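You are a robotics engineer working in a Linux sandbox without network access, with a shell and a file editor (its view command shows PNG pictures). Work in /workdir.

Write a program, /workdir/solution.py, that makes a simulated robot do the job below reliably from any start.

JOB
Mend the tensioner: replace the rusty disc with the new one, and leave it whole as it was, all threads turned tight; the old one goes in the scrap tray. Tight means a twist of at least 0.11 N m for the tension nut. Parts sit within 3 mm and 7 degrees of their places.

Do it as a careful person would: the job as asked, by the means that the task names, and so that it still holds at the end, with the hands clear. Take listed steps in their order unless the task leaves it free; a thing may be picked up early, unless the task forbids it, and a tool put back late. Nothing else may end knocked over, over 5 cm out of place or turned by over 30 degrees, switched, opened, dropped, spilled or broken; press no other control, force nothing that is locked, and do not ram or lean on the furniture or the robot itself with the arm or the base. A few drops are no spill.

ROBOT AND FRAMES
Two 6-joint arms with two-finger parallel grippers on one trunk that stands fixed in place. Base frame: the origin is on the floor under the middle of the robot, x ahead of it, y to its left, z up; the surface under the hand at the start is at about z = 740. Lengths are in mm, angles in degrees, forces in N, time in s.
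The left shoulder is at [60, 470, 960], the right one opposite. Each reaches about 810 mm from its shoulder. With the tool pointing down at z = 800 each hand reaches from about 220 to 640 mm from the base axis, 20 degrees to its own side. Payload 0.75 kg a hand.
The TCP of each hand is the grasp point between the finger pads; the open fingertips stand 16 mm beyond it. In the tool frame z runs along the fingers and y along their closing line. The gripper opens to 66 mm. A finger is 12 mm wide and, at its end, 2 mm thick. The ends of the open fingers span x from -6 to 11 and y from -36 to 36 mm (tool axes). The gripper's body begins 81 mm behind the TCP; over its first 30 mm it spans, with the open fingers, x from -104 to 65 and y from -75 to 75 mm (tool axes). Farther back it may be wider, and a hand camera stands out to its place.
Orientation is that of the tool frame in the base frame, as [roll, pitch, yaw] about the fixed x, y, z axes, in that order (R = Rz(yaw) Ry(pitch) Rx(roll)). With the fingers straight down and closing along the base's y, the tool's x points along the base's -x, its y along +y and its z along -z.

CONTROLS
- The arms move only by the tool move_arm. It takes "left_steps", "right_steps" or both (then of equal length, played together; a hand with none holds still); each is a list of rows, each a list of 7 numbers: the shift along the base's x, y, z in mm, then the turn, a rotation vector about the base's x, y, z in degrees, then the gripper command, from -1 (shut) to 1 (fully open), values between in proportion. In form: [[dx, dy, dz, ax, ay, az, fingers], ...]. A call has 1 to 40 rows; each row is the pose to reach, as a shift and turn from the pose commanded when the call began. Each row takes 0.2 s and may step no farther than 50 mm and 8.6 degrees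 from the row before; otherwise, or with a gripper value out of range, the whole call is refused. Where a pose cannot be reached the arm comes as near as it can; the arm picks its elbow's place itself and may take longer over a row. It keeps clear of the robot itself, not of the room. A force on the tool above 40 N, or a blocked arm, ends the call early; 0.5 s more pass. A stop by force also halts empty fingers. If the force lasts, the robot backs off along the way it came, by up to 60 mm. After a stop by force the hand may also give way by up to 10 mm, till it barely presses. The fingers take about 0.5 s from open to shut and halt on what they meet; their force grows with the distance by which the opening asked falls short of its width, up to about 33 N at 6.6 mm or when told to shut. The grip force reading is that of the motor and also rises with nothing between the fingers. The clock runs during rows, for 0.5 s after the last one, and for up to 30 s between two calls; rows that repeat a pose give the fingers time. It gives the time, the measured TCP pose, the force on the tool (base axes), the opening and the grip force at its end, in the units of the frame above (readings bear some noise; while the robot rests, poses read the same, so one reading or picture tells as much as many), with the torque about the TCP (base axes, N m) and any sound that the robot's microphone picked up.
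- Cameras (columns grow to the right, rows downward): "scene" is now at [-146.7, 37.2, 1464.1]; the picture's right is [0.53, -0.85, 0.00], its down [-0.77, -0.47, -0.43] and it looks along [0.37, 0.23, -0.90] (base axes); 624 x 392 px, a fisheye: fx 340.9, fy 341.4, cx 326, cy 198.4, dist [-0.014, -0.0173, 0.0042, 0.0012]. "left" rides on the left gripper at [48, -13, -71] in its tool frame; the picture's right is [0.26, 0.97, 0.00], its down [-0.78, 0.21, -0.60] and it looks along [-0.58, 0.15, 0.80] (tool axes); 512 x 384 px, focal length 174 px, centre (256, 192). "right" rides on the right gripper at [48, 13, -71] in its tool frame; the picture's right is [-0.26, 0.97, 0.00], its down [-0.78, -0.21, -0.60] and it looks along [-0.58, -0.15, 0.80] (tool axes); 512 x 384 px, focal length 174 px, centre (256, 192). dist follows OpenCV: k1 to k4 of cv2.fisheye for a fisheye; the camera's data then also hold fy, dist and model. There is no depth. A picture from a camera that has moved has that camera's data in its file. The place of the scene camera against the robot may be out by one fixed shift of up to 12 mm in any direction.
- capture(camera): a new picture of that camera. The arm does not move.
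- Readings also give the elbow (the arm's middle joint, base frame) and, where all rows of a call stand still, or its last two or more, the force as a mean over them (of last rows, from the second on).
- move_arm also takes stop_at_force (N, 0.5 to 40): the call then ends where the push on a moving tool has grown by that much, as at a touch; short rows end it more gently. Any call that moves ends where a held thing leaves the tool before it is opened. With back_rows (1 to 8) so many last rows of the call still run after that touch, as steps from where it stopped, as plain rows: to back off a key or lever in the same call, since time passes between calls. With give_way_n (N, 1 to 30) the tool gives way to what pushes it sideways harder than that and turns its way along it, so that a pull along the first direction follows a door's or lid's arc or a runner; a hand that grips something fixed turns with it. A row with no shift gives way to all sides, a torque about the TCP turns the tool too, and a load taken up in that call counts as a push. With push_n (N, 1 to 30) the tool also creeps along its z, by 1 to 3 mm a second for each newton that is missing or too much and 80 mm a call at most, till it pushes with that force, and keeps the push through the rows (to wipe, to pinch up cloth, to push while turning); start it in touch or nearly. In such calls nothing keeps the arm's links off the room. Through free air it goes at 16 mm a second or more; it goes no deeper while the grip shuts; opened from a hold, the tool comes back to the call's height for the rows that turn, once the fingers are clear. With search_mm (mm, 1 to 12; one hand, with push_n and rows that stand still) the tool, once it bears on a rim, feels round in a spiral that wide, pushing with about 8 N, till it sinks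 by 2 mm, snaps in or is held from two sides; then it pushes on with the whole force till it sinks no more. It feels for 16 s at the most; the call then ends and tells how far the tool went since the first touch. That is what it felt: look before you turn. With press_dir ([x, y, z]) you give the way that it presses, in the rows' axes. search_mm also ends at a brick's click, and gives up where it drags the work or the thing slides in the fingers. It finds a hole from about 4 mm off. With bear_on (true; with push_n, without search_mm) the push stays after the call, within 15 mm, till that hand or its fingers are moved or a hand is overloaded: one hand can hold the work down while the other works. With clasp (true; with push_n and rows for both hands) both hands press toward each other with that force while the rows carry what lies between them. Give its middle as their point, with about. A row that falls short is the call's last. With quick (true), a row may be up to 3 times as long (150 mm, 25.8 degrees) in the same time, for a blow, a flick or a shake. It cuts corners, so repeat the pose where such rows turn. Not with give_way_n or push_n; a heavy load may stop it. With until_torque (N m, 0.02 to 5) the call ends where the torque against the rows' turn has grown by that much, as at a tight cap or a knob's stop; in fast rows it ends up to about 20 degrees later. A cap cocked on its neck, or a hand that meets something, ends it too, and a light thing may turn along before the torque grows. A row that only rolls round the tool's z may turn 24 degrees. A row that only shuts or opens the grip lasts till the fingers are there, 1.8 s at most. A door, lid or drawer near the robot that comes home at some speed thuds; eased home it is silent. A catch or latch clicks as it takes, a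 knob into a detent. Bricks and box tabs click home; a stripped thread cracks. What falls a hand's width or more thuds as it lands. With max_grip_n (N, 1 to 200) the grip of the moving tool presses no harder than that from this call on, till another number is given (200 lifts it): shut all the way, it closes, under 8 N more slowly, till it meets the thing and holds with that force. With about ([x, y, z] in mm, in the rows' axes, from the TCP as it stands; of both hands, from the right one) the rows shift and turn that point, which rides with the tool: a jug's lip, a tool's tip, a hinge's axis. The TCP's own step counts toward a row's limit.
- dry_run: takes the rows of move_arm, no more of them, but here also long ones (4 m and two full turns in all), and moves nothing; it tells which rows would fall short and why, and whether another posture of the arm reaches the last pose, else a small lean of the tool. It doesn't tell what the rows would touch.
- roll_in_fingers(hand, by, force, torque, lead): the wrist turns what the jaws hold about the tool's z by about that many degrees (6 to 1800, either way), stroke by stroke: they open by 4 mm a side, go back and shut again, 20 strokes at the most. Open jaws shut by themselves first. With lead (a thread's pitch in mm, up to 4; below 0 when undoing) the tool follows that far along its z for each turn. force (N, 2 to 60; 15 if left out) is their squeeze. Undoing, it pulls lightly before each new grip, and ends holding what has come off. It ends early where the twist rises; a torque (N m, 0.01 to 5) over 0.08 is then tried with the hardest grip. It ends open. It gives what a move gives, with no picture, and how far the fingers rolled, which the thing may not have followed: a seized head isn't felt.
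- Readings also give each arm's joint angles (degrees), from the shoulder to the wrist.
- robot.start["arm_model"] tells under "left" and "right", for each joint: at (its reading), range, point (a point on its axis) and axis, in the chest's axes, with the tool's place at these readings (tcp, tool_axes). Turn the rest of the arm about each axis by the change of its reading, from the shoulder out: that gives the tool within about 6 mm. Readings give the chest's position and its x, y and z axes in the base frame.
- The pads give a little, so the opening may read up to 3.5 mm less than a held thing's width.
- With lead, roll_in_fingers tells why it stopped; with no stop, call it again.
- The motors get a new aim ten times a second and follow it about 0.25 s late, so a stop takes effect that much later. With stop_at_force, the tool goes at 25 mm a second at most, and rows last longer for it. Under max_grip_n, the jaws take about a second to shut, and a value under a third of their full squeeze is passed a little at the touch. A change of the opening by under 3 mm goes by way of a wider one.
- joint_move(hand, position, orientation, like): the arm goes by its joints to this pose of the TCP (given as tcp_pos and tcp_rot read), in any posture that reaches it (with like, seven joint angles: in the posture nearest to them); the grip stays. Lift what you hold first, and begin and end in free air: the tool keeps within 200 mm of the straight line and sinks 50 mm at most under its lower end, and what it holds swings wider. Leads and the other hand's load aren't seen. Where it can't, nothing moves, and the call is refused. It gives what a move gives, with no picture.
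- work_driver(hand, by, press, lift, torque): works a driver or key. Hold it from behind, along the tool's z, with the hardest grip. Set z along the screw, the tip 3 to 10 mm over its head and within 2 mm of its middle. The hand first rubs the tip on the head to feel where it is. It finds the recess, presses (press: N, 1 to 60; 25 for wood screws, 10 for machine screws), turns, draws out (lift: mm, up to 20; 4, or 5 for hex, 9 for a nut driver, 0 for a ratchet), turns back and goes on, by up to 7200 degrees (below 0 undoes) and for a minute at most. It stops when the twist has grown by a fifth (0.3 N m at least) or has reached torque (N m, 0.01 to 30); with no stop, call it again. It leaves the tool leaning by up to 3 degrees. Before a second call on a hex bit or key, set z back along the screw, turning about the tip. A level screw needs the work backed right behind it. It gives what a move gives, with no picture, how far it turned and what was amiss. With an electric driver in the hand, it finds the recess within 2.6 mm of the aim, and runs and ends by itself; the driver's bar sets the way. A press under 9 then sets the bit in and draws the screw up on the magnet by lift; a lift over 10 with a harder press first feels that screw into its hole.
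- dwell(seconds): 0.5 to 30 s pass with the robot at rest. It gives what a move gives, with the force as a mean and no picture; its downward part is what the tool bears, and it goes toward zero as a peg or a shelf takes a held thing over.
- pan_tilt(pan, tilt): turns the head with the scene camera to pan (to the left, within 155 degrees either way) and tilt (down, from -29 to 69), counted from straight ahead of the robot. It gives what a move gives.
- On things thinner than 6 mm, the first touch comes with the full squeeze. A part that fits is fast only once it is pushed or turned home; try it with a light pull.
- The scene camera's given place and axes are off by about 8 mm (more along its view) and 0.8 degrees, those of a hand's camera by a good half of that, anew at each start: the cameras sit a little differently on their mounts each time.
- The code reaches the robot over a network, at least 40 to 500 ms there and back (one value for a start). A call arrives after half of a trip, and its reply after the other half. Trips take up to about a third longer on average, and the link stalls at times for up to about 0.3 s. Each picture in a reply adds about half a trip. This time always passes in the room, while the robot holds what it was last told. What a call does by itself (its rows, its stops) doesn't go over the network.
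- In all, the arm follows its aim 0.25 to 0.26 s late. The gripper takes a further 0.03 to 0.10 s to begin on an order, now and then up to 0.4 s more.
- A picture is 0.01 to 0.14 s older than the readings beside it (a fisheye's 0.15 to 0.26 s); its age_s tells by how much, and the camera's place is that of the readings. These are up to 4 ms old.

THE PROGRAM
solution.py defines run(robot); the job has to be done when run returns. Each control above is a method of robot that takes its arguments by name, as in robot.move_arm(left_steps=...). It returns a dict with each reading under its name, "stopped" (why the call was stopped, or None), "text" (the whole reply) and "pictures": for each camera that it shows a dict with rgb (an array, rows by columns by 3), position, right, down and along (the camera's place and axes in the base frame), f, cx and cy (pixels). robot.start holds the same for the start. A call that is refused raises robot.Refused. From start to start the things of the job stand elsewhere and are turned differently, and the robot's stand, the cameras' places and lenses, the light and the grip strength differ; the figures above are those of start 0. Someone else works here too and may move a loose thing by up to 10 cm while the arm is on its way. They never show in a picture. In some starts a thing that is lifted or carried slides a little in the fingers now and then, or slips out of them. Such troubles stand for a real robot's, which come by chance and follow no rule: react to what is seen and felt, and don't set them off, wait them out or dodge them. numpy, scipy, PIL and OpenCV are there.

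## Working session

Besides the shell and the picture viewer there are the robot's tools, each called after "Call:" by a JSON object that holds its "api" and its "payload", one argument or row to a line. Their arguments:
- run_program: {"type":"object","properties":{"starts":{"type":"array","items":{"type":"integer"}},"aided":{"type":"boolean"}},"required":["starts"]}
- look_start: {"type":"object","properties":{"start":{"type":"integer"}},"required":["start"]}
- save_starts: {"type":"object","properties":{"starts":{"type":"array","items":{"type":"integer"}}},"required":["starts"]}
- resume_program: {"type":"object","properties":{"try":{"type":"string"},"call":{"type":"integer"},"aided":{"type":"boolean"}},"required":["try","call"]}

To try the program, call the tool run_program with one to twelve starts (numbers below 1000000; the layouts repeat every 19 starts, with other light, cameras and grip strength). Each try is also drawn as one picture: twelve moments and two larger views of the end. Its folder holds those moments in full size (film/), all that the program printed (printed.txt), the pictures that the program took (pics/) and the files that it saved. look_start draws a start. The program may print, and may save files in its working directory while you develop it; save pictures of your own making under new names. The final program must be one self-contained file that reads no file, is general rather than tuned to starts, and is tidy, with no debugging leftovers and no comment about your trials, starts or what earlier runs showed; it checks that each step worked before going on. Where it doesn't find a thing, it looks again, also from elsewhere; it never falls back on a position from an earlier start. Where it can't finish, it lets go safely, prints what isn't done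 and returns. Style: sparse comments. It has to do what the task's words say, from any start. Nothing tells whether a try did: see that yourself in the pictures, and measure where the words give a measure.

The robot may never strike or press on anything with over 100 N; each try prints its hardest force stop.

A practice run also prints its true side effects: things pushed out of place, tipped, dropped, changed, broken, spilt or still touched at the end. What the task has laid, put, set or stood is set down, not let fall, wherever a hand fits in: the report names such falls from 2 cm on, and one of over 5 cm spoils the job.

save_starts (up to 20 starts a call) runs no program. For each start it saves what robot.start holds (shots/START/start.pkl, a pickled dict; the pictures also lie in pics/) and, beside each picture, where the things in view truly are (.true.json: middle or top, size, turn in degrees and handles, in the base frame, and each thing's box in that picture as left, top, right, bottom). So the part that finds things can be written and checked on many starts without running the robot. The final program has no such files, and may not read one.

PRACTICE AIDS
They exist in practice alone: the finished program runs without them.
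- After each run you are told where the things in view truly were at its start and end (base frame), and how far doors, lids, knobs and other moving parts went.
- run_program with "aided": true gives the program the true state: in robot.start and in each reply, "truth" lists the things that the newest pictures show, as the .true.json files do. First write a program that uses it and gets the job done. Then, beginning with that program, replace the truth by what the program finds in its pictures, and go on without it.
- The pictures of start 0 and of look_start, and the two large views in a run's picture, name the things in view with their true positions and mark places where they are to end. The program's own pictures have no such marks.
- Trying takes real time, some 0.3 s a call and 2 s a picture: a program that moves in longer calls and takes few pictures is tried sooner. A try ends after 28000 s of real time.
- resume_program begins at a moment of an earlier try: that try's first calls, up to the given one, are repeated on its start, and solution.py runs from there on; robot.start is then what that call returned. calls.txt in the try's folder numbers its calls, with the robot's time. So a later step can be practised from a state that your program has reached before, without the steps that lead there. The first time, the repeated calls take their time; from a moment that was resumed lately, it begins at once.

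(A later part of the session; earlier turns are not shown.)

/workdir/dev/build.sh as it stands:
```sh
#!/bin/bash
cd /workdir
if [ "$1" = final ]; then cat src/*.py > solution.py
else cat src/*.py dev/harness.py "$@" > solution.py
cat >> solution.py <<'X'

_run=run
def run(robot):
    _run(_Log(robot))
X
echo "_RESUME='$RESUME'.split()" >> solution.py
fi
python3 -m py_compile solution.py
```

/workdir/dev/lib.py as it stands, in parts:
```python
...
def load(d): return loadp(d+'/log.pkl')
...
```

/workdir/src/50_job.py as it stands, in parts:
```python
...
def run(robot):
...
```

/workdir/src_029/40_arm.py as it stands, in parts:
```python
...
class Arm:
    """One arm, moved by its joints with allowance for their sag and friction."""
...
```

View /workdir/runs/044_start614/film.png

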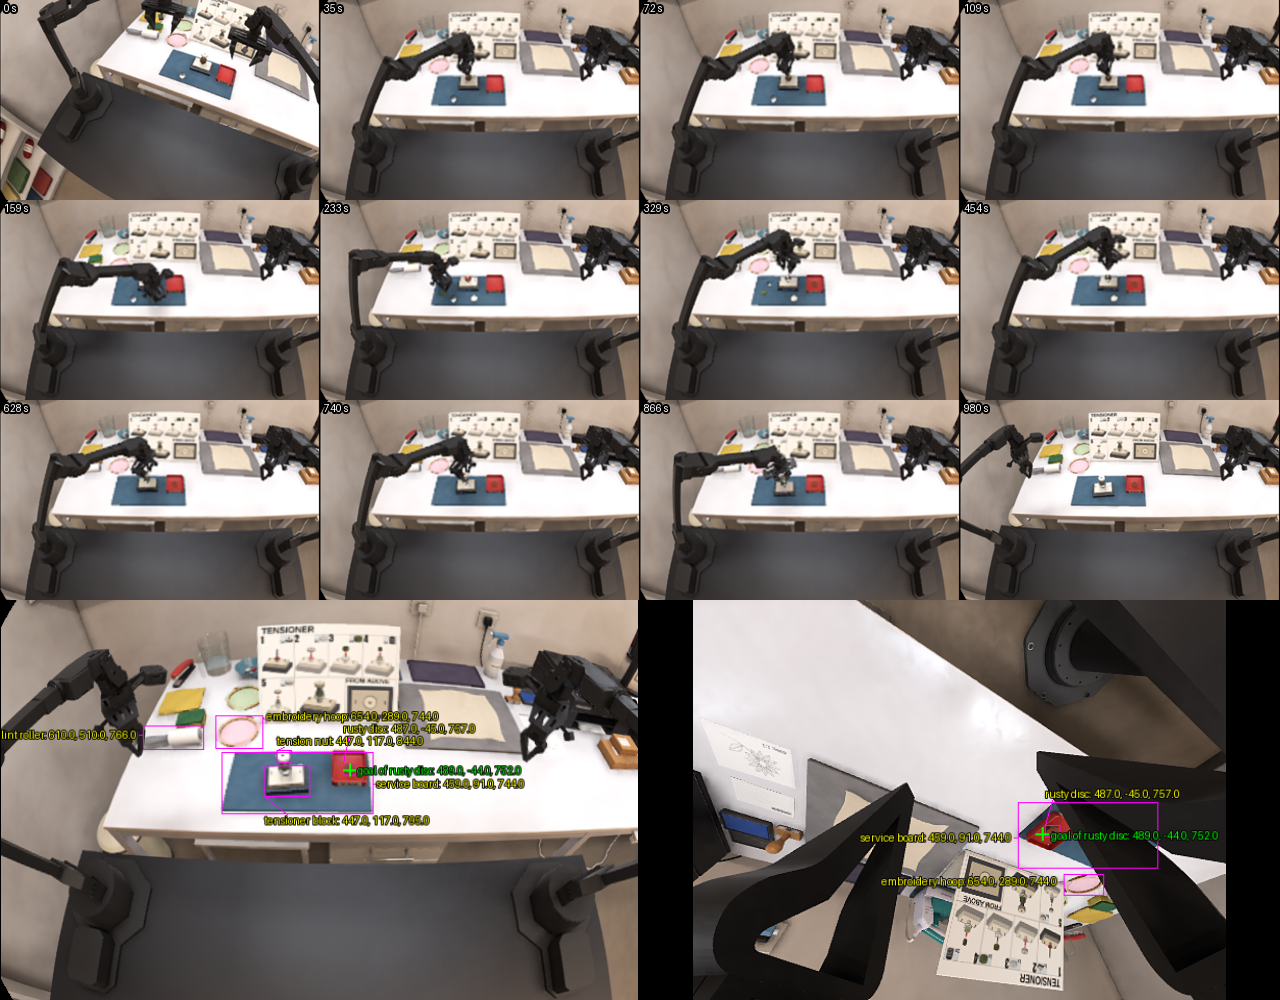

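```bash
cd /workdir && cp solution.py solution_044.py && cp -r src src_044 && ls runs/044_start614 && ls runs/044_start614/pics | wc -l && cat runs/044_start614/printed.txt && head -c 1500 runs/044_start614/calls.txt; echo
```

```text
calls.txt
film
film.png
pics
printed.txt
solution.py
144
The tensioner is mended, its nut tight at 0.21 N m, the rusty disc in the tray.
1 1.9 s joint_move
2 4.3 s joint_move
3 6.0 s pan_tilt
4 7.4 s dwell
5 7.9 s capture
6 12.4 s move_arm
7 12.9 s capture
8 17.9 s move_arm
9 18.4 s capture
10 20.0 s move_arm
11 24.2 s move_arm
12 24.6 s capture
13 27.3 s move_arm
14 29.3 s move_arm
15 34.2 s move_arm
16 34.6 s capture
17 38.7 s move_arm
18 40.5 s move_arm
19 45.4 s move_arm
20 45.8 s capture
21 49.9 s move_arm
22 51.7 s move_arm
23 53.5 s move_arm
24 58.4 s move_arm
25 58.9 s capture
26 63.0 s move_arm
27 64.9 s move_arm
28 66.6 s move_arm
29 71.6 s move_arm
30 72.0 s capture
31 76.1 s move_arm
32 77.8 s move_arm
33 79.5 s move_arm
34 84.5 s move_arm
35 84.9 s capture
36 89.0 s move_arm
37 90.7 s move_arm
38 95.7 s move_arm
39 96.1 s capture
40 100.1 s move_arm
41 102.1 s move_arm
42 103.8 s move_arm
43 108.9 s move_arm
44 109.3 s capture
45 113.4 s move_arm
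46 115.1 s move_arm
47 120.2 s move_arm
48 121.5 s move_arm
49 123.8 s move_arm
50 124.3 s capture
51 128.3 s move_arm
52 130.1 s move_arm
53 135.5 s move_arm
54 136.9 s move_arm
55 139.4 s move_arm
56 139.8 s capture
57 141.7 s move_arm
58 142.1 s capture
59 150.1 s move_arm
60 150.5 s capture
61 154.4 s move_arm
62 156.9 s move_arm
63 159.1 s move_arm
64 161.2 s move_arm
65 162.6 s move_arm
66 164.9 s move_arm
67 165.4 s capture
68 167.0 s move_arm
69 171.6 s move_arm
70 172.0 s capture
71 174.3 s move_arm
72 176.0 s move_arm
73 177.6 s move_arm
74 180.3 s move_arm
75 182.7 s move_arm
76 183.1 s capture
77 187.7 s move_arm
78 188.1 s capture
79 192.0 s 
```

```bash
cd /workdir && awk '$2>440{printf "%s:%s%s ", $1,$2,($4=="capture"?"C":($4=="joint_move"?"J":""))}' runs/044_start614/calls.txt; echo; ls runs/044_start614/pics | grep png | tr '\n' ' '; cat dev/harness.py | head -120
```

```text
200:440.5 201:442.2 202:444.0 203:444.4C 204:446.4 205:448.9 206:449.3C 207:454.4 208:454.8C 209:457.1 210:458.8 211:460.6 212:462.9 213:465.0 214:467.6 215:469.5 216:471.5 217:473.2 218:474.6 219:476.8 220:477.2C 221:479.2 222:483.8 223:484.2C 224:486.5 225:486.9C 226:488.7 227:491.3 228:491.7C 229:496.8 230:497.2C 231:499.3 232:501.1 233:502.9 234:504.6 235:506.3 236:508.1 237:510.7 238:513.3 239:517.4 240:519.2 241:521.6 242:522.0C 243:526.3 244:528.0 245:529.8 246:531.6 247:533.4 248:535.1 249:536.9 250:538.6 251:540.5 252:542.2 253:544.0 254:545.7 255:547.5 256:553.1 257:553.5C 258:555.2 259:557.3 260:558.7 261:565.2 262:565.7C 263:569.0 264:570.8 265:572.5 266:574.3 267:576.0 268:577.8 269:579.5 270:581.3 271:583.1 272:584.9 273:586.6 274:588.4 275:590.1 276:591.9 277:593.6 278:595.4 279:597.1 280:598.8 281:600.6 282:602.3 283:608.0 284:608.5C 285:612.1 286:615.1 287:617.1 288:618.9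 289:620.6 290:622.3 291:624.1 292:625.8 293:627.6 294:629.3 295:631.1 296:632.8 297:634.5 298:636.3 299:638.0 300:639.8 301:641.5 302:647.2 303:647.6C 304:649.3 305:651.9 306:653.2 307:660.0 308:660.5C 309:663.4 310:665.2 311:666.9 312:668.7 313:670.5 314:672.2 315:674.1 316:675.9 317:677.7 318:679.4 319:681.2 320:682.9 321:684.6 322:686.4 323:688.1 324:689.9 325:691.6 326:693.4 327:695.1 328:696.8 329:702.4 330:702.8C 331:706.5 332:709.0 333:710.8 334:712.5 335:714.2 336:716.1 337:717.8 338:719.7 339:721.4 340:723.2 341:724.9 342:726.7 343:732.2 344:732.7C 345:736.3 346:738.5 347:740.2 348:741.9 349:743.8 350:745.5 351:747.3 352:749.0 353:750.9 354:752.9 355:754.6 356:756.3 357:758.1 358:759.8 359:761.6 360:763.3 361:765.1 362:766.8 363:768.5 364:770.3 365:775.8 366:776.2C 367:777.9 368:780.2 369:781.6 370:788.1 371:788.6C 372:791.4 373:793.2 374:795.0 375:796.8 376:798.6 377:800.3 378:802.1 379:803.9 380:805.7 381:807.4 382:809.1 383:810.9 384:812.6 385:814.4 386:816.1 387:821.7 388:822.1C 389:825.7 390:827.9 391:829.6 392:831.4 393:833.1 394:834.9 395:836.6 396:838.4 397:840.1 398:841.9 399:843.6 400:845.4 401:847.1 402:848.9 403:850.6 404:852.4 405:854.4 406:855.8 407:857.1 408:858.4 409:860.0 410:861.5 411:862.9 412:864.2 413:865.6 414:867.0 415:869.0 416:870.6 417:871.9 418:873.3 419:874.6 420:876.1 421:877.5 422:879.3 423:880.7 424:882.0 425:883.4 426:884.7 427:886.0 428:887.4 429:888.7 430:890.1 431:891.4 432:892.8 433:894.1 434:895.5 435:896.8 436:897.2C 437:900.1 438:902.6 439:904.4 440:906.2 441:908.0 442:909.8 443:911.5 444:913.3 445:915.1 446:916.8 447:918.6 448:920.4 449:922.2 450:924.0 451:925.8 452:927.5 453:929.2 454:931.0 455:932.7 456:934.5 457:936.0 458:937.9 459:939.2 460:940.7 461:942.1 462:943.6 463:945.1 464:946.4 465:947.8 466:949.4 467:950.8 468:952.1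 469:953.6 470:955.0 471:956.3 472:957.7 473:959.0 474:960.4 475:961.7 476:963.6 477:965.1 478:966.5 479:967.8 480:969.1 481:970.5 482:972.8 483:973.2C 484:974.9 485:978.2 486:980.0J 
000_left.png 000_right.png 000_scene.png 006_scene.png 008_left.png 011_left.png 015_left.png 020_left.png 026_left.png 034_left.png 041_left.png 048_left.png 053_left.png 061_left.png 069_left.png 077_left.png 079_left.png 082_left.png 090_left.png 094_left.png 101_left.png 103_left.png 109_left.png 113_left.png 118_left.png 121_left.png 126_left.png 130_left.png 138_left.png 140_left.png 147_left.png 151_left.png 153_left.png 155_left.png 158_left.png 161_left.png 177_left.png 181_left.png 183_left.png 186_left.png 189_left.png 197_left.png 201_left.png 205_left.png 208_left.png 212_left.png 214_left.png 224_left.png 226_left.png 233_left.png 237_left.png 243_left.png 246_left.png 249_left.png 261_left.png 265_left.png 267_left.png 270_left.png 272_left.png 285_left.png 301_left.png 307_left.png 330_left.png 350_left.png 355_left.png 379_left.png 393_left.png 416_left.png 422_left.png 440_left.png 489_left.png 538_left.png 
# ---- dev harness
import pickle as _pk, time as _time, traceback as _tb
np.set_printoptions(suppress=True,linewidth=220,precision=2)
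_T={'t':0,'n':0,'truth':{},'pic':0}
class _Log:
    def __init__(s,robot):
        s._r=robot; s.start=robot.start; s.Refused=robot.Refused; s._old=[]
        if _RESUME:
            with open('/workdir/'+_RESUME[0]+'/log.pkl','rb') as f: s._old=[_pk.load(f) for _ in range(int(_RESUME[1])+1)]
            s.start=s._old.pop(0)[2]
        s._f=open('log.pkl','wb'); s._put('start',{},s.start)
    def _put(s,n,k,o):
        _T['t']=o.get('time',_T['t'])
        for t in o.get('truth') or []: _T['truth'][t['name']]=t
        _pk.dump((n,k,o),s._f); s._f.flush()
    def __getattr__(s,n):
        def f(**k):
            try:
                if s._old:
                    n0,k0,o=s._old.pop(0); assert n0==n,('replay diverged',_T['n']+1,n0,n)
                else: o=getattr(s._r,n)(**k)
            except s.Refused as e:
                dbg('REFUSED',n,e); raise
            _T['n']+=1; s._put(n,k,o)
            ex=[l for l in o['text'].split('\n') if not l.startswith(('time:','left_','right_','chest','head pan','taken','left joints allow','right joints allow'))]
            if ex or o['stopped']: dbg('  !',n,o['stopped'],ex)
            return o
        return f
_dbgf=open('dbg.txt','w')
def dbg(*a): print(f"[{_T['n']} {_T['t']:.0f}s]",*a,file=_dbgf,flush=True)
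def tr(n):
    t=_T['truth'].get(n); b=_T['truth'].get('service board')
    return None if not t or not b else (np.array(t['centre'])-[b['centre'][0]+30,b['centre'][1],0],t.get('yaw'),t.get('tilt'))
_vf=open('views.pkl','wb')
_mt=Arm.match
def _mt2(s,*a):
    r=_mt(s,*a); _T['ag']=f'{r[0]}/{r[1]}'; return r
Arm.match=_mt2
_look=Arm.look
def _look2(self):
    e0=self.where(np.zeros(3)); v=_look(self)
    if v is not None:
        v.n=_T['n']; _pk.dump(dict(v.__dict__,rgb=v.rgb.astype(np.uint8),side=self.side,mount=self.mount,held=(lambda j:j and j.held and (j.held.name,j.held_point,j.held_axis))(_T.get('job')),block=self.error[9:].copy(),truth={k:tr(k) for k in ('disc','rusty disc','spring cup','tension spring','tension nut','scrap tray','tensioner block')}),_vf); _vf.flush()
    dbg('look',self.side,_T.get('ag'),'tcp',self.where(np.zeros(3)),'shift',self.where(np.zeros(3))-e0,'tilt',np.degrees(self.pose()[1][:2,2]),'gap',self.gap,'block',self.error[9:],tr('tensioner block'))
    return v
Arm.look=_look2
_follow=Arm.follow
def _follow2(self,path,*a,**k):
    q0=self.q.copy(); r=_follow(self,path,*a,**k)
    dbg('   mv',self.side[0],len(path),'tcp',self.pose()[0].round(1),'err',(self.pose()[0]-self.pose(np.array(path[-1]))[0]).round(1),'dq',path[-1]-q0,'miss',self.q-path[-1],'F',self.reply[self.side+'_force'],'g',self.gap)
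    return r
Arm.follow=_follow2
_N={'new disc':'disc'}
def _err(name,place,axis):
    t=tr(_N.get(name,name))
    return 'no truth' if t is None else f"err {(place-t[0]).round(1)} tilt {angle_between(axis,UP):.0f}/{t[2]}"
def _wrap(n,after=None):
    f=getattr(Job,n)
    def g(s,*a,**k):
        _T['job']=s
        p=[x.name for x in a if isinstance(x,Part)] or (s.held and [s.held.name]) or ''
        if not after: dbg('>>',n,*p)
        try: r=f(s,*a,**k)
        except Slip as e:
            if not hasattr(e,'told'):
                e.told=1; dbg('## SLIP in',n,*p,_tb.extract_tb(e.__traceback__)[-1].name,'gap',s.arm.gap,[tr(_N.get(x,x)) for x in p])
            raise
        if after: after(s,r,*a)
        return r
    setattr(Job,n,g)
for _n in 'locate pick set_down park scrap pull_off put_on slide_down unscrew start_thread tighten snug finish'.split(): _wrap(_n)
_wrap('see',lambda s,r,v,p: dbg('== see',p.name,r,_err(p.name,p.place,p.axis) if r else tr(_N.get(p.name,p.name)),'%.2f'%_T.pop('share',0)))
_wrap('on_post',lambda s,r,v,p,*h: dbg('== on_post',p.name,r,_err(p.name,p.place,p.axis) if r else '',tr(_N.get(p.name,p.name)),'%.2f'%_T.pop('share',0)))
_wrap('look_in_hand',lambda s,r,*a: dbg('== in_hand',s.held.name,s.held_point,'off %.1f'%angle_between(s.held_axis,s.square),_err(s.held.name,s.arm.where(s.held_point),s.arm.pose()[1]@s.held_axis),'%.2f'%_T.pop('share',0)))
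_wrap('notice',lambda s,r,v: dbg('== tray',s.tray,tr('scrap tray')))
_fp=fit_part
def fit_part(*a,**k):
    r=_fp(*a,**k); _T['share']=max(_T.get('share',0),r[2]); return r
_tw=Arm.twist
def _tw2(s):
    r=_tw(s); dbg('   twist %.2f'%r,'q6 %.1f'%s.q[5],tr('tension nut'),tr('tensioner block')); return r
Arm.twist=_tw2
```

```bash
cd /workdir && python3 - <<'E'
from PIL import Image, ImageDraw
import json
ns='026 265 267 270 272 285 301 307 330 350 379 416 440 489 538'.split()
ns=['026','270','285','301','330','350','393','440','538']
W=Image.new('RGB',(512*3,384*3))
for i,n in enumerate(ns):
    im=Image.open(f'runs/044_start614/pics/{n}_left.png').convert('RGB')
    j=json.load(open(f'runs/044_start614/pics/{n}_left.json'))
    ImageDraw.Draw(im).text((4,4),n+' '+str([round(x) for x in j['position']]),fill=(255,255,0))
    W.paste(im,(512*(i%3),384*(i//3)))
W.save('/tmp/m.png'); print(j)
E
dev/build.sh
```

```text
{'position': [374.8, 141.2, 916.1], 'right': [0.3274, 0.9444, 0.0286], 'down': [0.4627, -0.1867, 0.8666], 'along': [0.8238, -0.2705, -0.4982], 'f': 173.6, 'cx': 256.0, 'cy': 192.0, 'age_s': 0.024}
```

View /tmp/m.png

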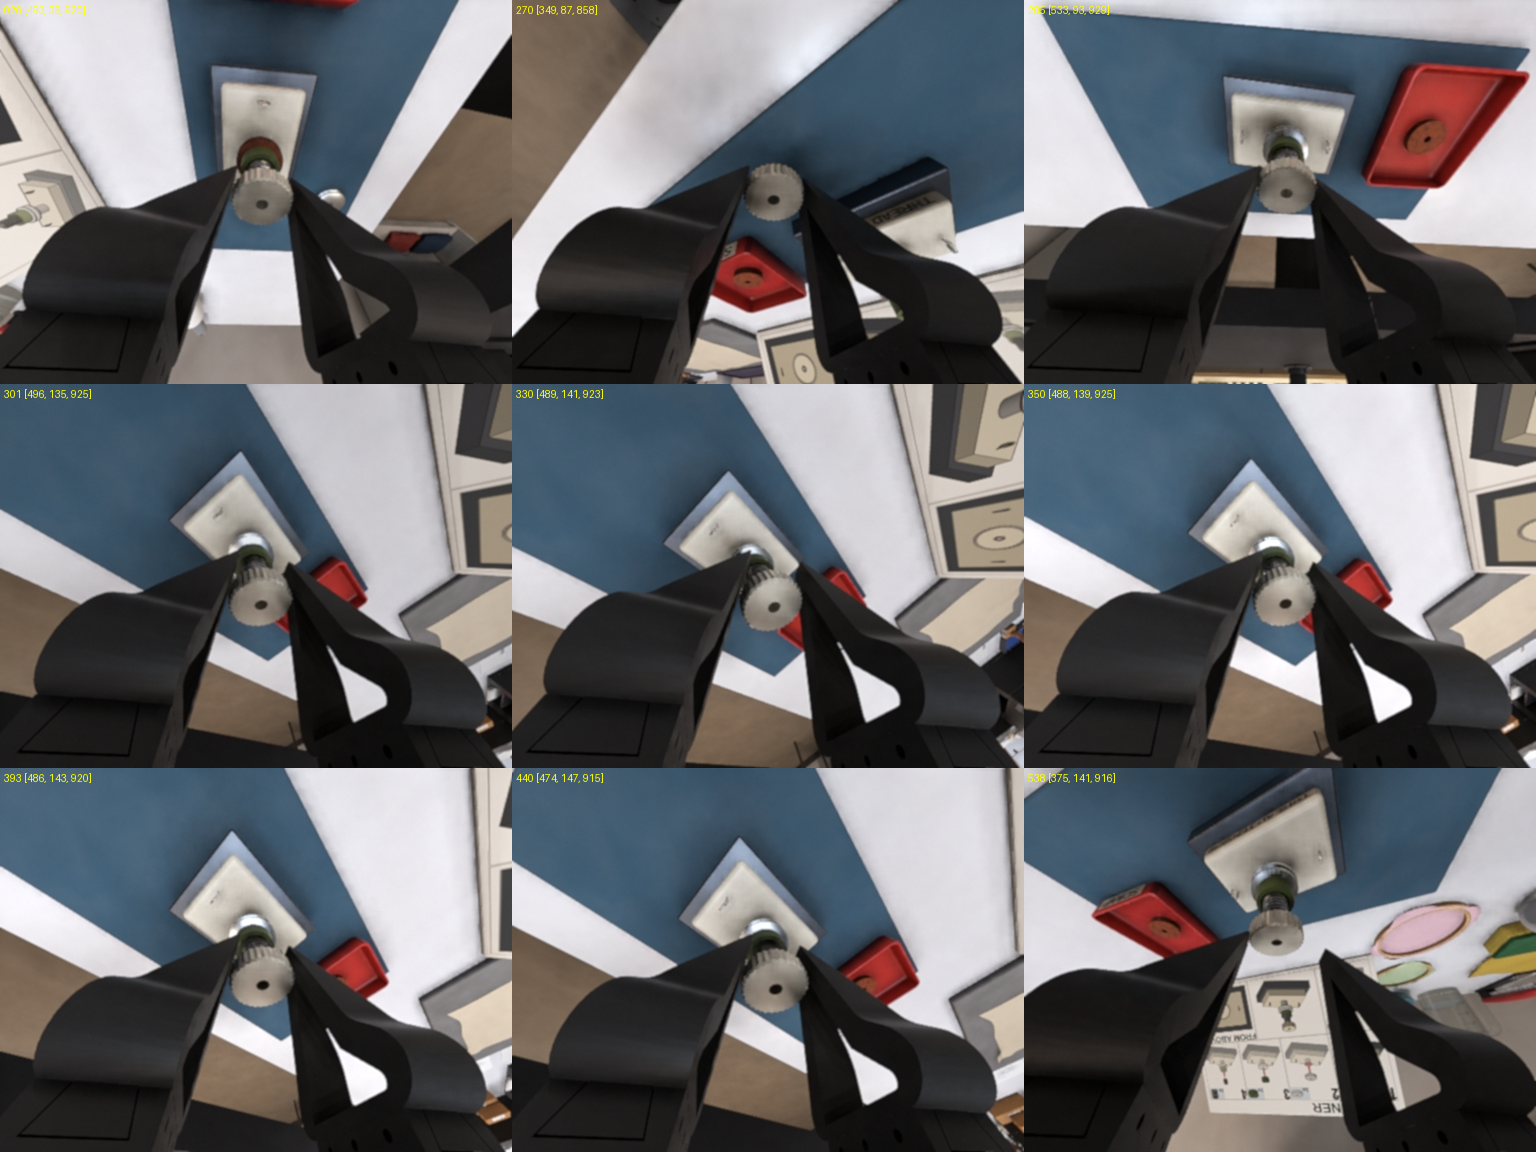

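Call:
{"api": "run_program", "payload": {
  "starts": [614],
  "aided": true
}}

```text
start 614: the program ran to its end; ended at 691 s after 326 calls; force stops 0; side effects: none; picture: runs/045_start614/film.png
truly, at the start (base frame, mm): disc middle [396.0, 165.0, 753.0], turned -171.0 degrees; spring cup middle [490.0, 90.0, 814.0], turned -90.0 degrees; tension nut middle [490.0, 90.0, 843.0], turned -90.0 degrees; rusty disc middle [490.0, 90.0, 803.0], turned -90.0 degrees; scrap top [490.0, -45.0, 752.0], turned -90.0 degrees; scrap tray middle [490.0, -45.0, 759.0], turned -90.0 degrees; tensioner block middle [490.0, 90.0, 795.0], turned -90.0 degrees; service board middle [460.0, 90.0, 744.0], turned -90.0 degrees; embroidery hoop middle [654.0, 289.0, 744.0], turned -20.0 degrees
truly, at the end (base frame, mm): disc middle [491.0, 94.0, 803.0], turned -175.0 degrees; spring cup middle [490.0, 94.0, 814.0], turned -96.0 degrees; tension nut middle [490.0, 94.0, 843.0], turned -147.0 degrees; rusty disc middle [493.0, -46.0, 757.0], turned -89.0 degrees; scrap top [490.0, -45.0, 752.0], turned -90.0 degrees; lint roller middle [610.0, 510.0, 766.0], turned -85.0 degrees; tensioner block middle [490.0, 94.0, 795.0], turned -95.0 degrees; service board middle [460.0, 90.0, 744.0], turned -90.0 degrees; embroidery hoop middle [654.0, 289.0, 744.0], turned -20.0 degrees
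The tensioner is mended, its nut tight at 0.21 N m, the rusty disc in the tray.
```

```bash
cd /workdir && cat > dev/tilts.py <<'E'
import json,glob,sys,numpy as np
def tilts(run):
    out=[]
    for f in sorted(glob.glob(f'{run}/pics/*.json'),key=lambda s:int(s.split('/')[-1].split('_')[0])):
        if 'scene' in f or 'true' in f: continue
        j=json.load(open(f)); s=1 if 'left' in f else -1
        M=np.array([[0.26*s,0.97,0],[-0.78,0.21*s,-0.6],[-0.58,0.15*s,0.8]]).T
        R=np.array([j['right'],j['down'],j['along']]).T@np.linalg.inv(M)
        p=np.array(j['position'])-R@[48,-13*s,-71]
        out.append((f.split('/')[-1][:-5],p,np.degrees(R[:2,2])))
    return out
if __name__=='__main__':
    for n,p,t in tilts(sys.argv[1]): print(n,p.round(0),t.round(1))
E
paste <(python3 dev/tilts.py runs/044_start614) <(python3 dev/tilts.py runs/045_start614) | column -t -s$'\t'
```

```text
bash: column: command not found
```

```bash
cd /workdir && awk '$2<=440{printf "%s:%s%s ", $1,$2,($4=="capture"?"C":($4=="joint_move"?"J":""))}' runs/044_start614/calls.txt | cut -c 500-
```

```text
0.5C 61:154.4 62:156.9 63:159.1 64:161.2 65:162.6 66:164.9 67:165.4C 68:167.0 69:171.6 70:172.0C 71:174.3 72:176.0 73:177.6 74:180.3 75:182.7 76:183.1C 77:187.7 78:188.1C 79:192.0 80:194.5 81:195.9 82:198.2 83:198.7C 84:200.6 85:205.2 86:205.6C 87:208.1 88:209.6 89:212.3 90:215.1 91:215.5C 92:220.3 93:220.7C 94:224.8 95:227.3 96:228.7 97:231.1 98:231.5C 99:233.3 100:238.3 101:238.7C 102:241.3 103:243.2 104:244.7 105:247.5 106:250.2 107:252.2 108:252.6C 109:257.2 110:257.6C 111:261.9 112:264.4 113:266.4 114:267.7 115:270.1 116:270.5C 117:273.1 118:279.3 119:279.8C 120:282.0 121:282.4C 122:284.5 123:284.9C 124:286.8 125:289.3 126:289.8C 127:295.7 128:296.1C 129:298.2 130:299.9 131:302.5 132:304.6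 133:307.6 134:310.0 135:312.0 136:313.9 137:315.8 138:317.8 139:319.7 140:321.9 141:323.3 142:326.1 143:326.5C 144:329.0 145:333.9 146:334.4C 147:336.8 148:337.2C 149:339.0 150:341.6 151:342.0C 152:347.5 153:347.9C 154:349.9 155:352.5 156:354.7 157:357.7 158:359.7 159:361.0 160:363.4 161:363.8C 162:366.3 163:370.9 164:371.4C 165:373.8 166:375.5 167:377.2 168:377.7C 169:379.8 170:381.6 171:382.0C 172:383.9 173:386.4 174:386.9C 175:391.9 176:392.3C 177:394.4 178:396.1 179:397.9 180:399.6 181:401.3 182:403.1 183:405.8 184:408.2 185:408.6C 186:413.4 187:413.8C 188:417.9 189:420.5 190:422.5 191:424.4 192:425.8 193:428.0 194:428.4C 195:430.5 196:434.2 197:434.7C 198:437.0 199:438.8 
```

```bash
cd /workdir && paste <(python3 dev/tilts.py runs/044_start614) <(python3 dev/tilts.py runs/045_start614) | expand -t 55
```

```text
000_left [ 342.  241. 1058.] [-0.5  0.7]               000_left [ 342.  241. 1058.] [-0.5  0.7]
000_right [ 347.  -67. 1034.] [-0.5 -1. ]              000_right [ 347.  -67. 1034.] [-0.5 -1. ]
008_left [465. 226. 952.] [ 0.7 -0.2]                  008_left [464. 227. 950.] [0.3 0. ]
011_left [455.  99. 925.] [-0.3 -0.1]                  011_left [456.  98. 926.] [-0.3 -0.5]
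015_left [493.  85. 875.] [ 0.9 -1. ]                  015_left [492.  85. 878.] [ 1.1 -1.2]
020_left [490.  86. 845.] [ 0.1 -0.8]                  020_left [489.  85. 848.] [ 0.1 -0.8]
026_left [490.  87. 848.] [ 0.1 -0.6]                  026_left [489.  86. 850.] [-0.  -0.6]
034_left [488.  89. 847.] [ 0.4 -0.2]                  032_left [489.  87. 849.] [ 0.  -0.5]
041_left [488.  87. 851.] [ 0.6 -0.3]                  037_left [489.  87. 849.] [ 0.2 -0.6]
048_left [488.  88. 852.] [ 0.6 -0.2]                  044_left [489.  87. 851.] [ 0.4 -0.3]
053_left [488.  89. 851.] [ 0.7 -0.3]                  049_left [489.  87. 853.] [ 0.7 -0.4]
061_left [488.  89. 850.] [0.8 0.1]                    055_left [489.  88. 852.] [ 0.6 -0.4]
069_left [486.  90. 851.] [0.3 0.4]                    065_left [488.  88. 854.] [ 0.4 -0.4]
077_left [486.  90. 862.] [0.7 0.3]                    074_left [490.  88. 860.] [ 1.1 -0.6]
079_left [486.  89. 862.] [0.8 0.2]                    078_left [487.  89. 860.] [ 0.8 -0.4]
082_left [395.  49. 827.] [ 1.2 -0.7]                  081_left [394.  58. 824.] [ 1.5 -0.7]
090_left [391.  57. 798.] [ 1.7 -1.5]                  089_left [393.  66. 798.] [ 2.2 -1.9]
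094_left [491.  88. 876.] [ 2.  -1.2]                  093_left [493.  85. 870.] [ 1.9 -0.9]
101_left [489.  89. 872.] [ 0.9 -0.5]                  104_left [493.  85. 873.] [ 1.6 -1. ]
103_left [505. 189. 833.] [ 0.9 -0.6]                  107_left [506. 188. 832.] [ 1.2 -0.5]
109_left [491. 198. 800.] [ 0.7 -0.2]                  113_left [492. 197. 800.] [ 0.8 -0.3]
113_left [489.  89. 872.] [ 1.2 -1. ]                  116_left [492.  85. 877.] [ 1.4 -1.2]
118_left [488.  89. 866.] [ 1.1 -0.8]                  123_left [493.  86. 869.] [ 1.3 -0.6]
121_left [445. 204. 833.] [ 1.2 -0.6]                  126_left [398. -15. 827.] [ 1.  -1.4]
126_left [434. 215. 795.] [ 1.  -0.7]                  133_left [393.  -7. 793.] [ 1.2 -1.4]
130_left [489.  89. 875.] [ 0.9 -1.2]                  136_left [494.  85. 869.] [ 1.6 -1. ]
138_left [489.  89. 863.] [ 0.8 -0.7]                  143_left [492.  86. 865.] [ 1.2 -0.9]
140_left [487. -48. 858.] [ 20.9 -18. ]                145_left [488. -49. 862.] [ 21.1 -18.1]
147_left [488. -48. 805.] [ 21.2 -18.3]                151_left [490. -48. 811.] [ 21.6 -18.5]
151_left [395. 161. 798.] [ 1.2 -0.8]                  155_left [396. 160. 796.] [ 1.2 -0.7]
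153_left [396. 160. 766.] [ 0.9 -0.9]                  158_left [397. 161. 766.] [ 1.  -0.7]
155_left [395. 160. 764.] [ 0.7 -0.7]                  160_left [398. 161. 765.] [ 1.2 -0.9]
158_left [395. 160. 787.] [ 0.9 -0.9]                  163_left [398. 161. 789.] [ 1.1 -0.8]
161_left [489.  86. 876.] [ 1.  -1.1]                  166_left [495.  85. 877.] [ 1.4 -1.1]
177_left [489.  90. 862.] [ 0.4 -1. ]                  182_left [492.  87. 861.] [0.4 0.3]
181_left [435. 216. 797.] [ 1.1 -0.5]                  186_left [391.  -6. 795.] [ 0.8 -0.7]
183_left [433. 216. 764.] [ 0.8 -0.7]                  189_left [392.  -6. 764.] [ 1.  -0.9]
186_left [434. 215. 788.] [ 0.9 -0.5]                  192_left [395.  -7. 791.] [ 1.5 -1.4]
189_left [490.  87. 875.] [ 1.3 -1.8]                  194_left [495.  84. 870.] [ 0.4 -0.7]
197_left [490.  88. 865.] [ 0.8 -0.7]                  203_left [494.  85. 864.] [-0.4 -0.6]
201_left [494. 198. 801.] [ 1.  -0.5]                  207_left [492. 196. 799.] [ 1.  -0.5]
205_left [493. 197. 768.] [ 1.5 -1. ]                  212_left [493. 197. 767.] [ 1.2 -0.6]
208_left [491. 197. 769.] [ 0.7 -0.8]                  215_left [491. 197. 769.] [ 0.9 -0.3]
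212_left [491. 198. 793.] [ 1.  -0.4]                  218_left [491. 198. 792.] [ 0.8 -0.3]
214_left [490.  88. 881.] [ 2.3 -1.8]                  221_left [492.  85. 880.] [ 2.2 -1.6]
224_left [492.  86. 870.] [ 1.5 -1.2]                  234_left [494.  85. 864.] [ 1.8 -0.9]
226_left [395. 124. 844.] [ 19.4 -19.9]                237_left [390.  67. 795.] [ 0.9 -0.9]
233_left [389. 130. 801.] [ 19.6 -20. ]                239_left [391.  66. 763.] [ 1. -1.]
237_left [397. 121. 806.] [ 1.3 -1.2]                  242_left [390.  68. 786.] [ 0.8 -0.6]
243_left [396. 121. 769.] [ 0.2 -0.3]                  244_left [493.  86. 873.] [ 2.2 -1.4]
246_left [397. 121. 794.] [ 0.8 -0.9]                  254_left [493.  86. 861.] [ 1.6 -1.8]
249_left [492.  85. 880.] [ 1.6 -1.1]                  259_left [490.  89. 860.] [ 0.5 -0. ]
261_left [491.  86. 865.] [ 0.8 -1.1]                  266_left [490.  89. 859.] [ 1.3 -1.5]
265_left [390.  56. 793.] [ 0.6 -1. ]                  275_left [492.  89. 849.] [ 0.7 -0.6]
267_left [391.  56. 764.] [ 0.7 -0.7]                  278_left [492.  90. 849.] [ 0.7 -0.3]
270_left [390.  56. 788.] [ 0.8 -1. ]                  286_left [492.  91. 852.] [ 1.4 -0.7]
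272_left [490.  88. 876.] [ 1.2 -1.1]                  290_left [492.  90. 852.] [ 1.4 -0.8]
285_left [483.  90. 859.] [-0.8 -0.3]                  294_left [491.  90. 851.] [ 1.3 -0.9]
301_left [481.  94. 850.] [13.1 -3.3]                  297_left [491.  90. 851.] [ 1.4 -1. ]
307_left [480.  92. 877.] [ 0.9 -1.5]                  301_left [492.  91. 850.] [ 1.7 -0.9]
330_left [484.  98. 848.] [19.9 -3.7]                  329_left [491.  90. 847.] [ 1.2 -0.7]
350_left [476.  98. 850.] [15.8 -3. ]                  355_left [489.  91. 846.] [ 0.9 -0.7]
355_left [473.  97. 875.] [ 0.4 -1.6]                  372_left [489.  92. 875.] [ 1.1 -0.4]
379_left [474. 102. 844.] [15.8 -2.4]                  
393_left [466. 102. 846.] [10.1 -2.7]                  
416_left [464. 107. 847.] [16.8 -1.8]                  
422_left [464. 106. 877.] [ 0.6 -1.6]                  
440_left [455. 108. 840.] [10.7 -1.7]                  
489_left [449. 111. 841.] [15.9 -3.7]                  
538_left [445. 119. 871.] [22.2 -5.8]                  
```

```bash
cd /workdir && grep -n ">> start_thread" runs/045_start614/dbg.txt; awk '/>> start_thread/{f=1} f' runs/045_start614/dbg.txt | grep -v twist | head -40 | cut -c1-220
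```

```text
235:[209 452s] >> start_thread tension nut
246:[220 479s] >> start_thread tension nut
[209 452s] >> start_thread tension nut
[212 460s]    mv l 4 tcp [  3.9  -1.1 864.3] err [-0.1  0.5 -3.5] dq [ 0.   -0.27 -0.83 -0.    1.1   0.  ] miss [ 0.01 -0.11  0.88 -0.13 -0.86  0.01] F [1.4, -1.6, -3.1] g 31.2
[213 460s] look left 167/23.249999999797012 tcp [  4.15  -1.25 864.24] shift [ 0.22 -0.19 -0.07] tilt [ 0.86 -0.77] gap 31.2 block [ 0.3  -0.15  0.1 ] (array([  1.,   0., 795.]), -90.0, 0)
[213 460s] == on_post tension nut True err [-0.7 -1.   0.1] tilt 1/2 (array([  7.,  -1., 854.]), -20.0, 2) 0.79
[215 469s]    mv l 26 tcp [  8.3  -2.7 871.1] err [ 0.3  0.5 -0.3] dq [ -0.15   2.52  -6.17   0.09   4.66 149.66] miss [-0.05  0.08 -0.09 -0.02  0.09  0.  ] F [9.5, -8.4, 0.6] g 30.4
[216 472s]    mv l 7 tcp [  1.7  -0.  863.8] err [-0.2  1.5 -7.6] dq [ 0.45 -1.88  3.55 -0.31 -1.47  0.42] miss [-0.18  0.63  0.26  0.21 -0.26  0.12] F [23.7, -21.5, -0.7] g 30.4
[217 472s] look left 141/38.99999999965545 tcp [  1.33   0.34 863.7 ] shift [-0.35  0.35 -0.09] tilt [-0.5   0.64] gap 30.4 block [1.5  0.33 0.33] (array([  1.,   0., 795.]), -90.0, 0)
[217 472s] == in_hand tension nut [ 2.29  0.33 10.31] off 2.1 err [0.7 0.2 0.4] tilt 3/2 0.86
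[218 475s]    mv l 1 tcp [  2.9  -1.9 861.9] err [ 0.  -0.7 -2.3] dq [-0.01 -1.98  3.72  0.09 -4.02 -0.17] miss [ 0.01  0.34 -0.21  0.1  -0.04  0.15] F [19.6, -17.6, 1.1] g 30.4
[219 476s]    mv l 1 tcp [  2.8  -1.  860.9] err [-0.1  0.2 -1. ] dq [-0.05  0.    0.    0.    0.12  0.  ] miss [-0.02 -0.07  0.33  0.01 -0.3  -0.09] F [8.4, -7.8, -1.1] g 30.4
[220 479s]    mv l 4 tcp [  2.5  -1.2 858.7] err [-0.4  0.   3.5] dq [ 0.01  0.33  0.48 -0.   -0.81  0.01] miss [ 0.02 -0.56  0.4   0.02 -0.11 -0.04] F [0.2, -0.7, 0.8] g 30.4
[220 479s] >> start_thread tension nut
[223 487s]    mv l 4 tcp [  1.    1.7 862.4] err [-0.7  0.2 -2.8] dq [-0.   -0.31 -0.76  0.    1.07 -0.  ] miss [ 0.06  0.23  0.09 -0.08 -0.05 -0.01] F [7.8, -6.7, -3.1] g 31.3
[224 487s] look left 171/26.749999999771703 tcp [  1.2    1.12 862.3 ] shift [ 0.18 -0.61 -0.06] tilt [ 0.57 -0.49] gap 31.3 block [ 3.25  0.52 -2.72] (array([  4.,   1., 795.]), -93.0, 0)
[224 487s] == on_post tension nut True err [-0.4 -0.8  0.1] tilt 1/0 (array([  4.,   1., 848.]), -21.0, 0) 0.78
[224 487s] >> tighten tension nut
[226 493s]    mv l 1 tcp [  4.6   2.4 856.5] err [1.1 1.2 0.9] dq [-0.19  1.77 -2.02  0.25  1.07 -0.12] miss [-0.14 -0.15  0.11 -0.07 -0.06  0.14] F [-11.6, 11.2, -3.5] g 43.8
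[227 495s]    mv l 1 tcp [  4.5   1.5 858.9] err [0.9 0.3 2.4] dq [0.16 0.   0.   0.   0.   0.  ] miss [-0.06  0.   -0.47 -0.07  0.41  0.11] F [8.8, -7.6, 0.4] g 43.8
[228 497s]    mv l 1 tcp [  3.    2.4 853.4] err [-0.6  1.2 -2.3] dq [ 0.08  0.33  0.    0.   -0.04  0.  ] miss [-0.05  0.08  0.27 -0.02 -0.01  0.08] F [-5.3, 4.6, -4.0] g 43.8
[229 498s]    mv l 1 tcp [  4.    0.5 858.3] err [ 0.4 -0.6  2.7] dq [ 0.05 -0.23  0.    0.   -0.24  0.  ] miss [ 0.01 -0.33  0.13  0.   -0.19  0.03] F [-12.0, 10.1, -3.6] g 43.8
[230 500s]    mv l 1 tcp [  3.6   1.6 853.1] err [ 0.   0.4 -2.6] dq [-0.01  0.27  0.    0.    0.07  0.  ] miss [ 0.01  0.34 -0.15 -0.12  0.08  0.  ] F [4.9, -3.6, -2.0] g 43.8
[232 506s] look left 163/26.99999999977251 tcp [  2.49   2.59 852.78] shift [0.11 0.82 0.09] tilt [-0.27  0.33] gap 29.7 block [ 2.45  2.38 -2.95] (array([  3.,   3., 795.]), -93.0, 0)
[232 506s] == on_post tension nut True err [-0.2 -0.5  0.1] tilt 1/0 (array([  3.,   3., 848.]), 133.0, 0) 0.69
[235 516s] look left 162/25.999999999780677 tcp [  2.58   3.8  852.32] shift [0.1  0.44 0.04] tilt [-0.18  0.59] gap 29.6 block [ 1.96  2.69 -3.21] (array([  2.,   3., 795.]), -93.0, 0)
[235 516s] == on_post tension nut True err [0.1 0.1 0.8] tilt 1/0 (array([  2.,   3., 847.]), -74.0, 0) 0.83
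[237 522s]    mv l 1 tcp [  2.    4.  850.1] err [-0.3  0.8 -3.4] dq [0.15 0.   0.   0.   0.11 0.  ] miss [-0.07 -0.02  0.69  0.07 -0.61  0.09] F [6.0, -4.1, -1.9] g 43.7
[238 523s]    mv l 1 tcp [  1.8   2.3 856. ] err [-0.3 -1.1  0.7] dq [ 0.04 -0.52  0.    0.    0.14  0.  ] miss [ 0.08 -0.28  0.4   0.06 -0.49  0.11] F [18.3, -16.5, 1.3] g 43.7
[239 525s]    mv l 1 tcp [  0.9   3.6 855.6] err [-1.1  0.1 -0.4] dq [-0.1  0.   0.   0.   0.2  0. ] miss [ 0.06 -0.07  0.22  0.01  0.03  0.12] F [-15.1, 13.3, -5.0] g 43.7
[240 527s]    mv l 1 tcp [  2.3   2.6 856.3] err [ 0.1 -0.6  0.7] dq [-0.06  0.    0.    0.   -0.35  0.  ] miss [ 0.08  0.03 -0.18 -0.09  0.07  0.01] F [13.0, -11.1, 1.7] g 43.7
[242 532s] look left 161/24.99999999978539 tcp [  2.93   4.19 855.58] shift [-0.06  0.36  0.03] tilt [0.48 0.22] gap 31.2 block [ 2.15  2.83 -3.38] (array([  2.,   3., 795.]), -93.0, 0)
[242 532s] == on_post tension nut True err [0.2 0.3 1. ] tilt 1/0 (array([  2.,   3., 846.]), 78.0, 0) 0.71
[244 538s]    mv l 1 tcp [  2.9   3.8 854.4] err [ 0.5  0.4 -1.3] dq [0.08 0.   0.   0.   0.03 0.  ] miss [-0.08 -0.01  0.26  0.05 -0.35  0.14] F [19.6, -17.3, 1.7] g 44.3
[246 544s] look left 161/24.999999999786873 tcp [  2.73   4.11 854.95] shift [-0.01  0.15  0.06] tilt [0.48 0.05] gap 31.0 block [ 2.27  3.17 -3.29] (array([  2.,   3., 795.]), -93.0, 0)
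[246 544s] == on_post tension nut True err [0.3 0.6 0.4] tilt 1/0 (array([  2.,   3., 846.]), -131.0, 0) 0.64
[249 554s] look left 155/26.999999999769784 tcp [  1.74   4.17 854.52] shift [-0.46  0.13 -0.02] tilt [ 0.4  -0.03] gap 30.9 block [ 1.87  3.28 -3.33] (array([  2.,   3., 795.]), -94.0, 0)
[249 554s] == on_post tension nut True err [-0.3  0.8  0.9] tilt 1/0 (array([  2.,   3., 845.]), 22.0, 0) 0.78
[252 564s] look left 155/26.99999999977038 tcp [  1.95   3.92 854.19] shift [0.32 0.04 0.07] tilt [ 0.42 -0.14] gap 31.0 block [ 1.93  3.23 -3.52] (array([  2.,   3., 795.]), -94.0, 0)
[252 564s] == on_post tension nut True err [-0.2  0.5  0. ] tilt 1/0 (array([  2.,   3., 845.]), -179.0, 0) 0.64
[254 570s]    mv l 1 tcp [  1.8   3.3 854. ] err [-0.4 -0.5  1.4] dq [0.03 0.19 0.   0.   0.11 0.  ] miss [ 0.11 -0.19  0.09 -0.13 -0.03  0.08] F [6.4, -6.4, -0.1] g 43.9
[256 575s] look left 160/24.74999999978885 tcp [  2.97   4.91 853.55] shift [ 0.1   0.02 -0.1 ] tilt [ 0.68 -0.02] gap 30.8 block [ 2.02  3.42 -3.53] (array([  2.,   3., 795.]), -94.0, 0)
```

```bash
cd /workdir && nproc && cat > dev/trims.py <<'E'
import sys,pickle,numpy as np,importlib.util
from multiprocessing import Pool
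def one(run):
    spec=importlib.util.spec_from_file_location('s','/workdir/solution_044.py'); S=importlib.util.module_from_spec(spec); sys.modules['s']=S; spec.loader.exec_module(S)
    f=open(run+'/log.pkl','rb')
    class R:
        class Refused(Exception): pass
        start=pickle.load(f)[2]; n=0
        def __getattr__(s,n):
            def g(**k):
                n0,k0,o=pickle.load(f); assert n0==n,(run,R.n); R.n+=1; return o
            return g
    rec=[]
    fo=S.Arm.follow
    def follow(self,path,learn=True):
        q0=self.q.copy(); t=self.trim.copy(); who=sys._getframe(1).f_code.co_name; 
        if who=='move': who+='<'+sys._getframe(2).f_code.co_name
        r=fo(self,path,learn)
        rec.append(dict(n=R.n,side=self.side,who=who,q0=q0,q1=self.q.copy(),goal=np.array(path[-1]),trim=t,trim1=self.trim.copy(),learn=learn,len=len(path)))
        return r
    S.Arm.follow=follow
    try: S.run(R())
    except Exception as e: print('diverged',run,R.n,repr(e))
    return run,rec
if __name__=='__main__':
    with Pool(4) as p: out=dict(p.map(one,sys.argv[1:]))
    pickle.dump(out,open('/tmp/trims.pkl','wb'))
E
OMP_NUM_THREADS=1 timeout 560 python3 dev/trims.py runs/043_* runs/045_* 2>&1 | tail -20
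```

```text
2
The tensioner is mended, its nut tight at 0.18 N m, the rusty disc in the tray.
The tensioner is mended, its nut tight at 0.22 N m, the rusty disc in the tray.
The tensioner is mended, its nut tight at 0.20 N m, the rusty disc in the tray.
The tensioner is mended, its nut tight at 0.22 N m, the rusty disc in the tray.
The tensioner is mended, its nut tight at 0.21 N m, the rusty disc in the tray.
The tensioner is mended, its nut tight at 0.21 N m, the rusty disc in the tray.
The tensioner is mended, its nut tight at 0.19 N m, the rusty disc in the tray.
The tensioner is mended, its nut tight at 0.21 N m, the rusty disc in the tray.
The tensioner is mended, its nut tight at 0.21 N m, the rusty disc in the tray.
The tensioner is mended, its nut tight at 0.20 N m, the rusty disc in the tray.
The tensioner is mended, its nut tight at 0.21 N m, the rusty disc in the tray.
The tensioner is mended, its nut tight at 0.21 N m, the rusty disc in the tray.
The tensioner is mended, its nut tight at 0.21 N m, the rusty disc in the tray.
```

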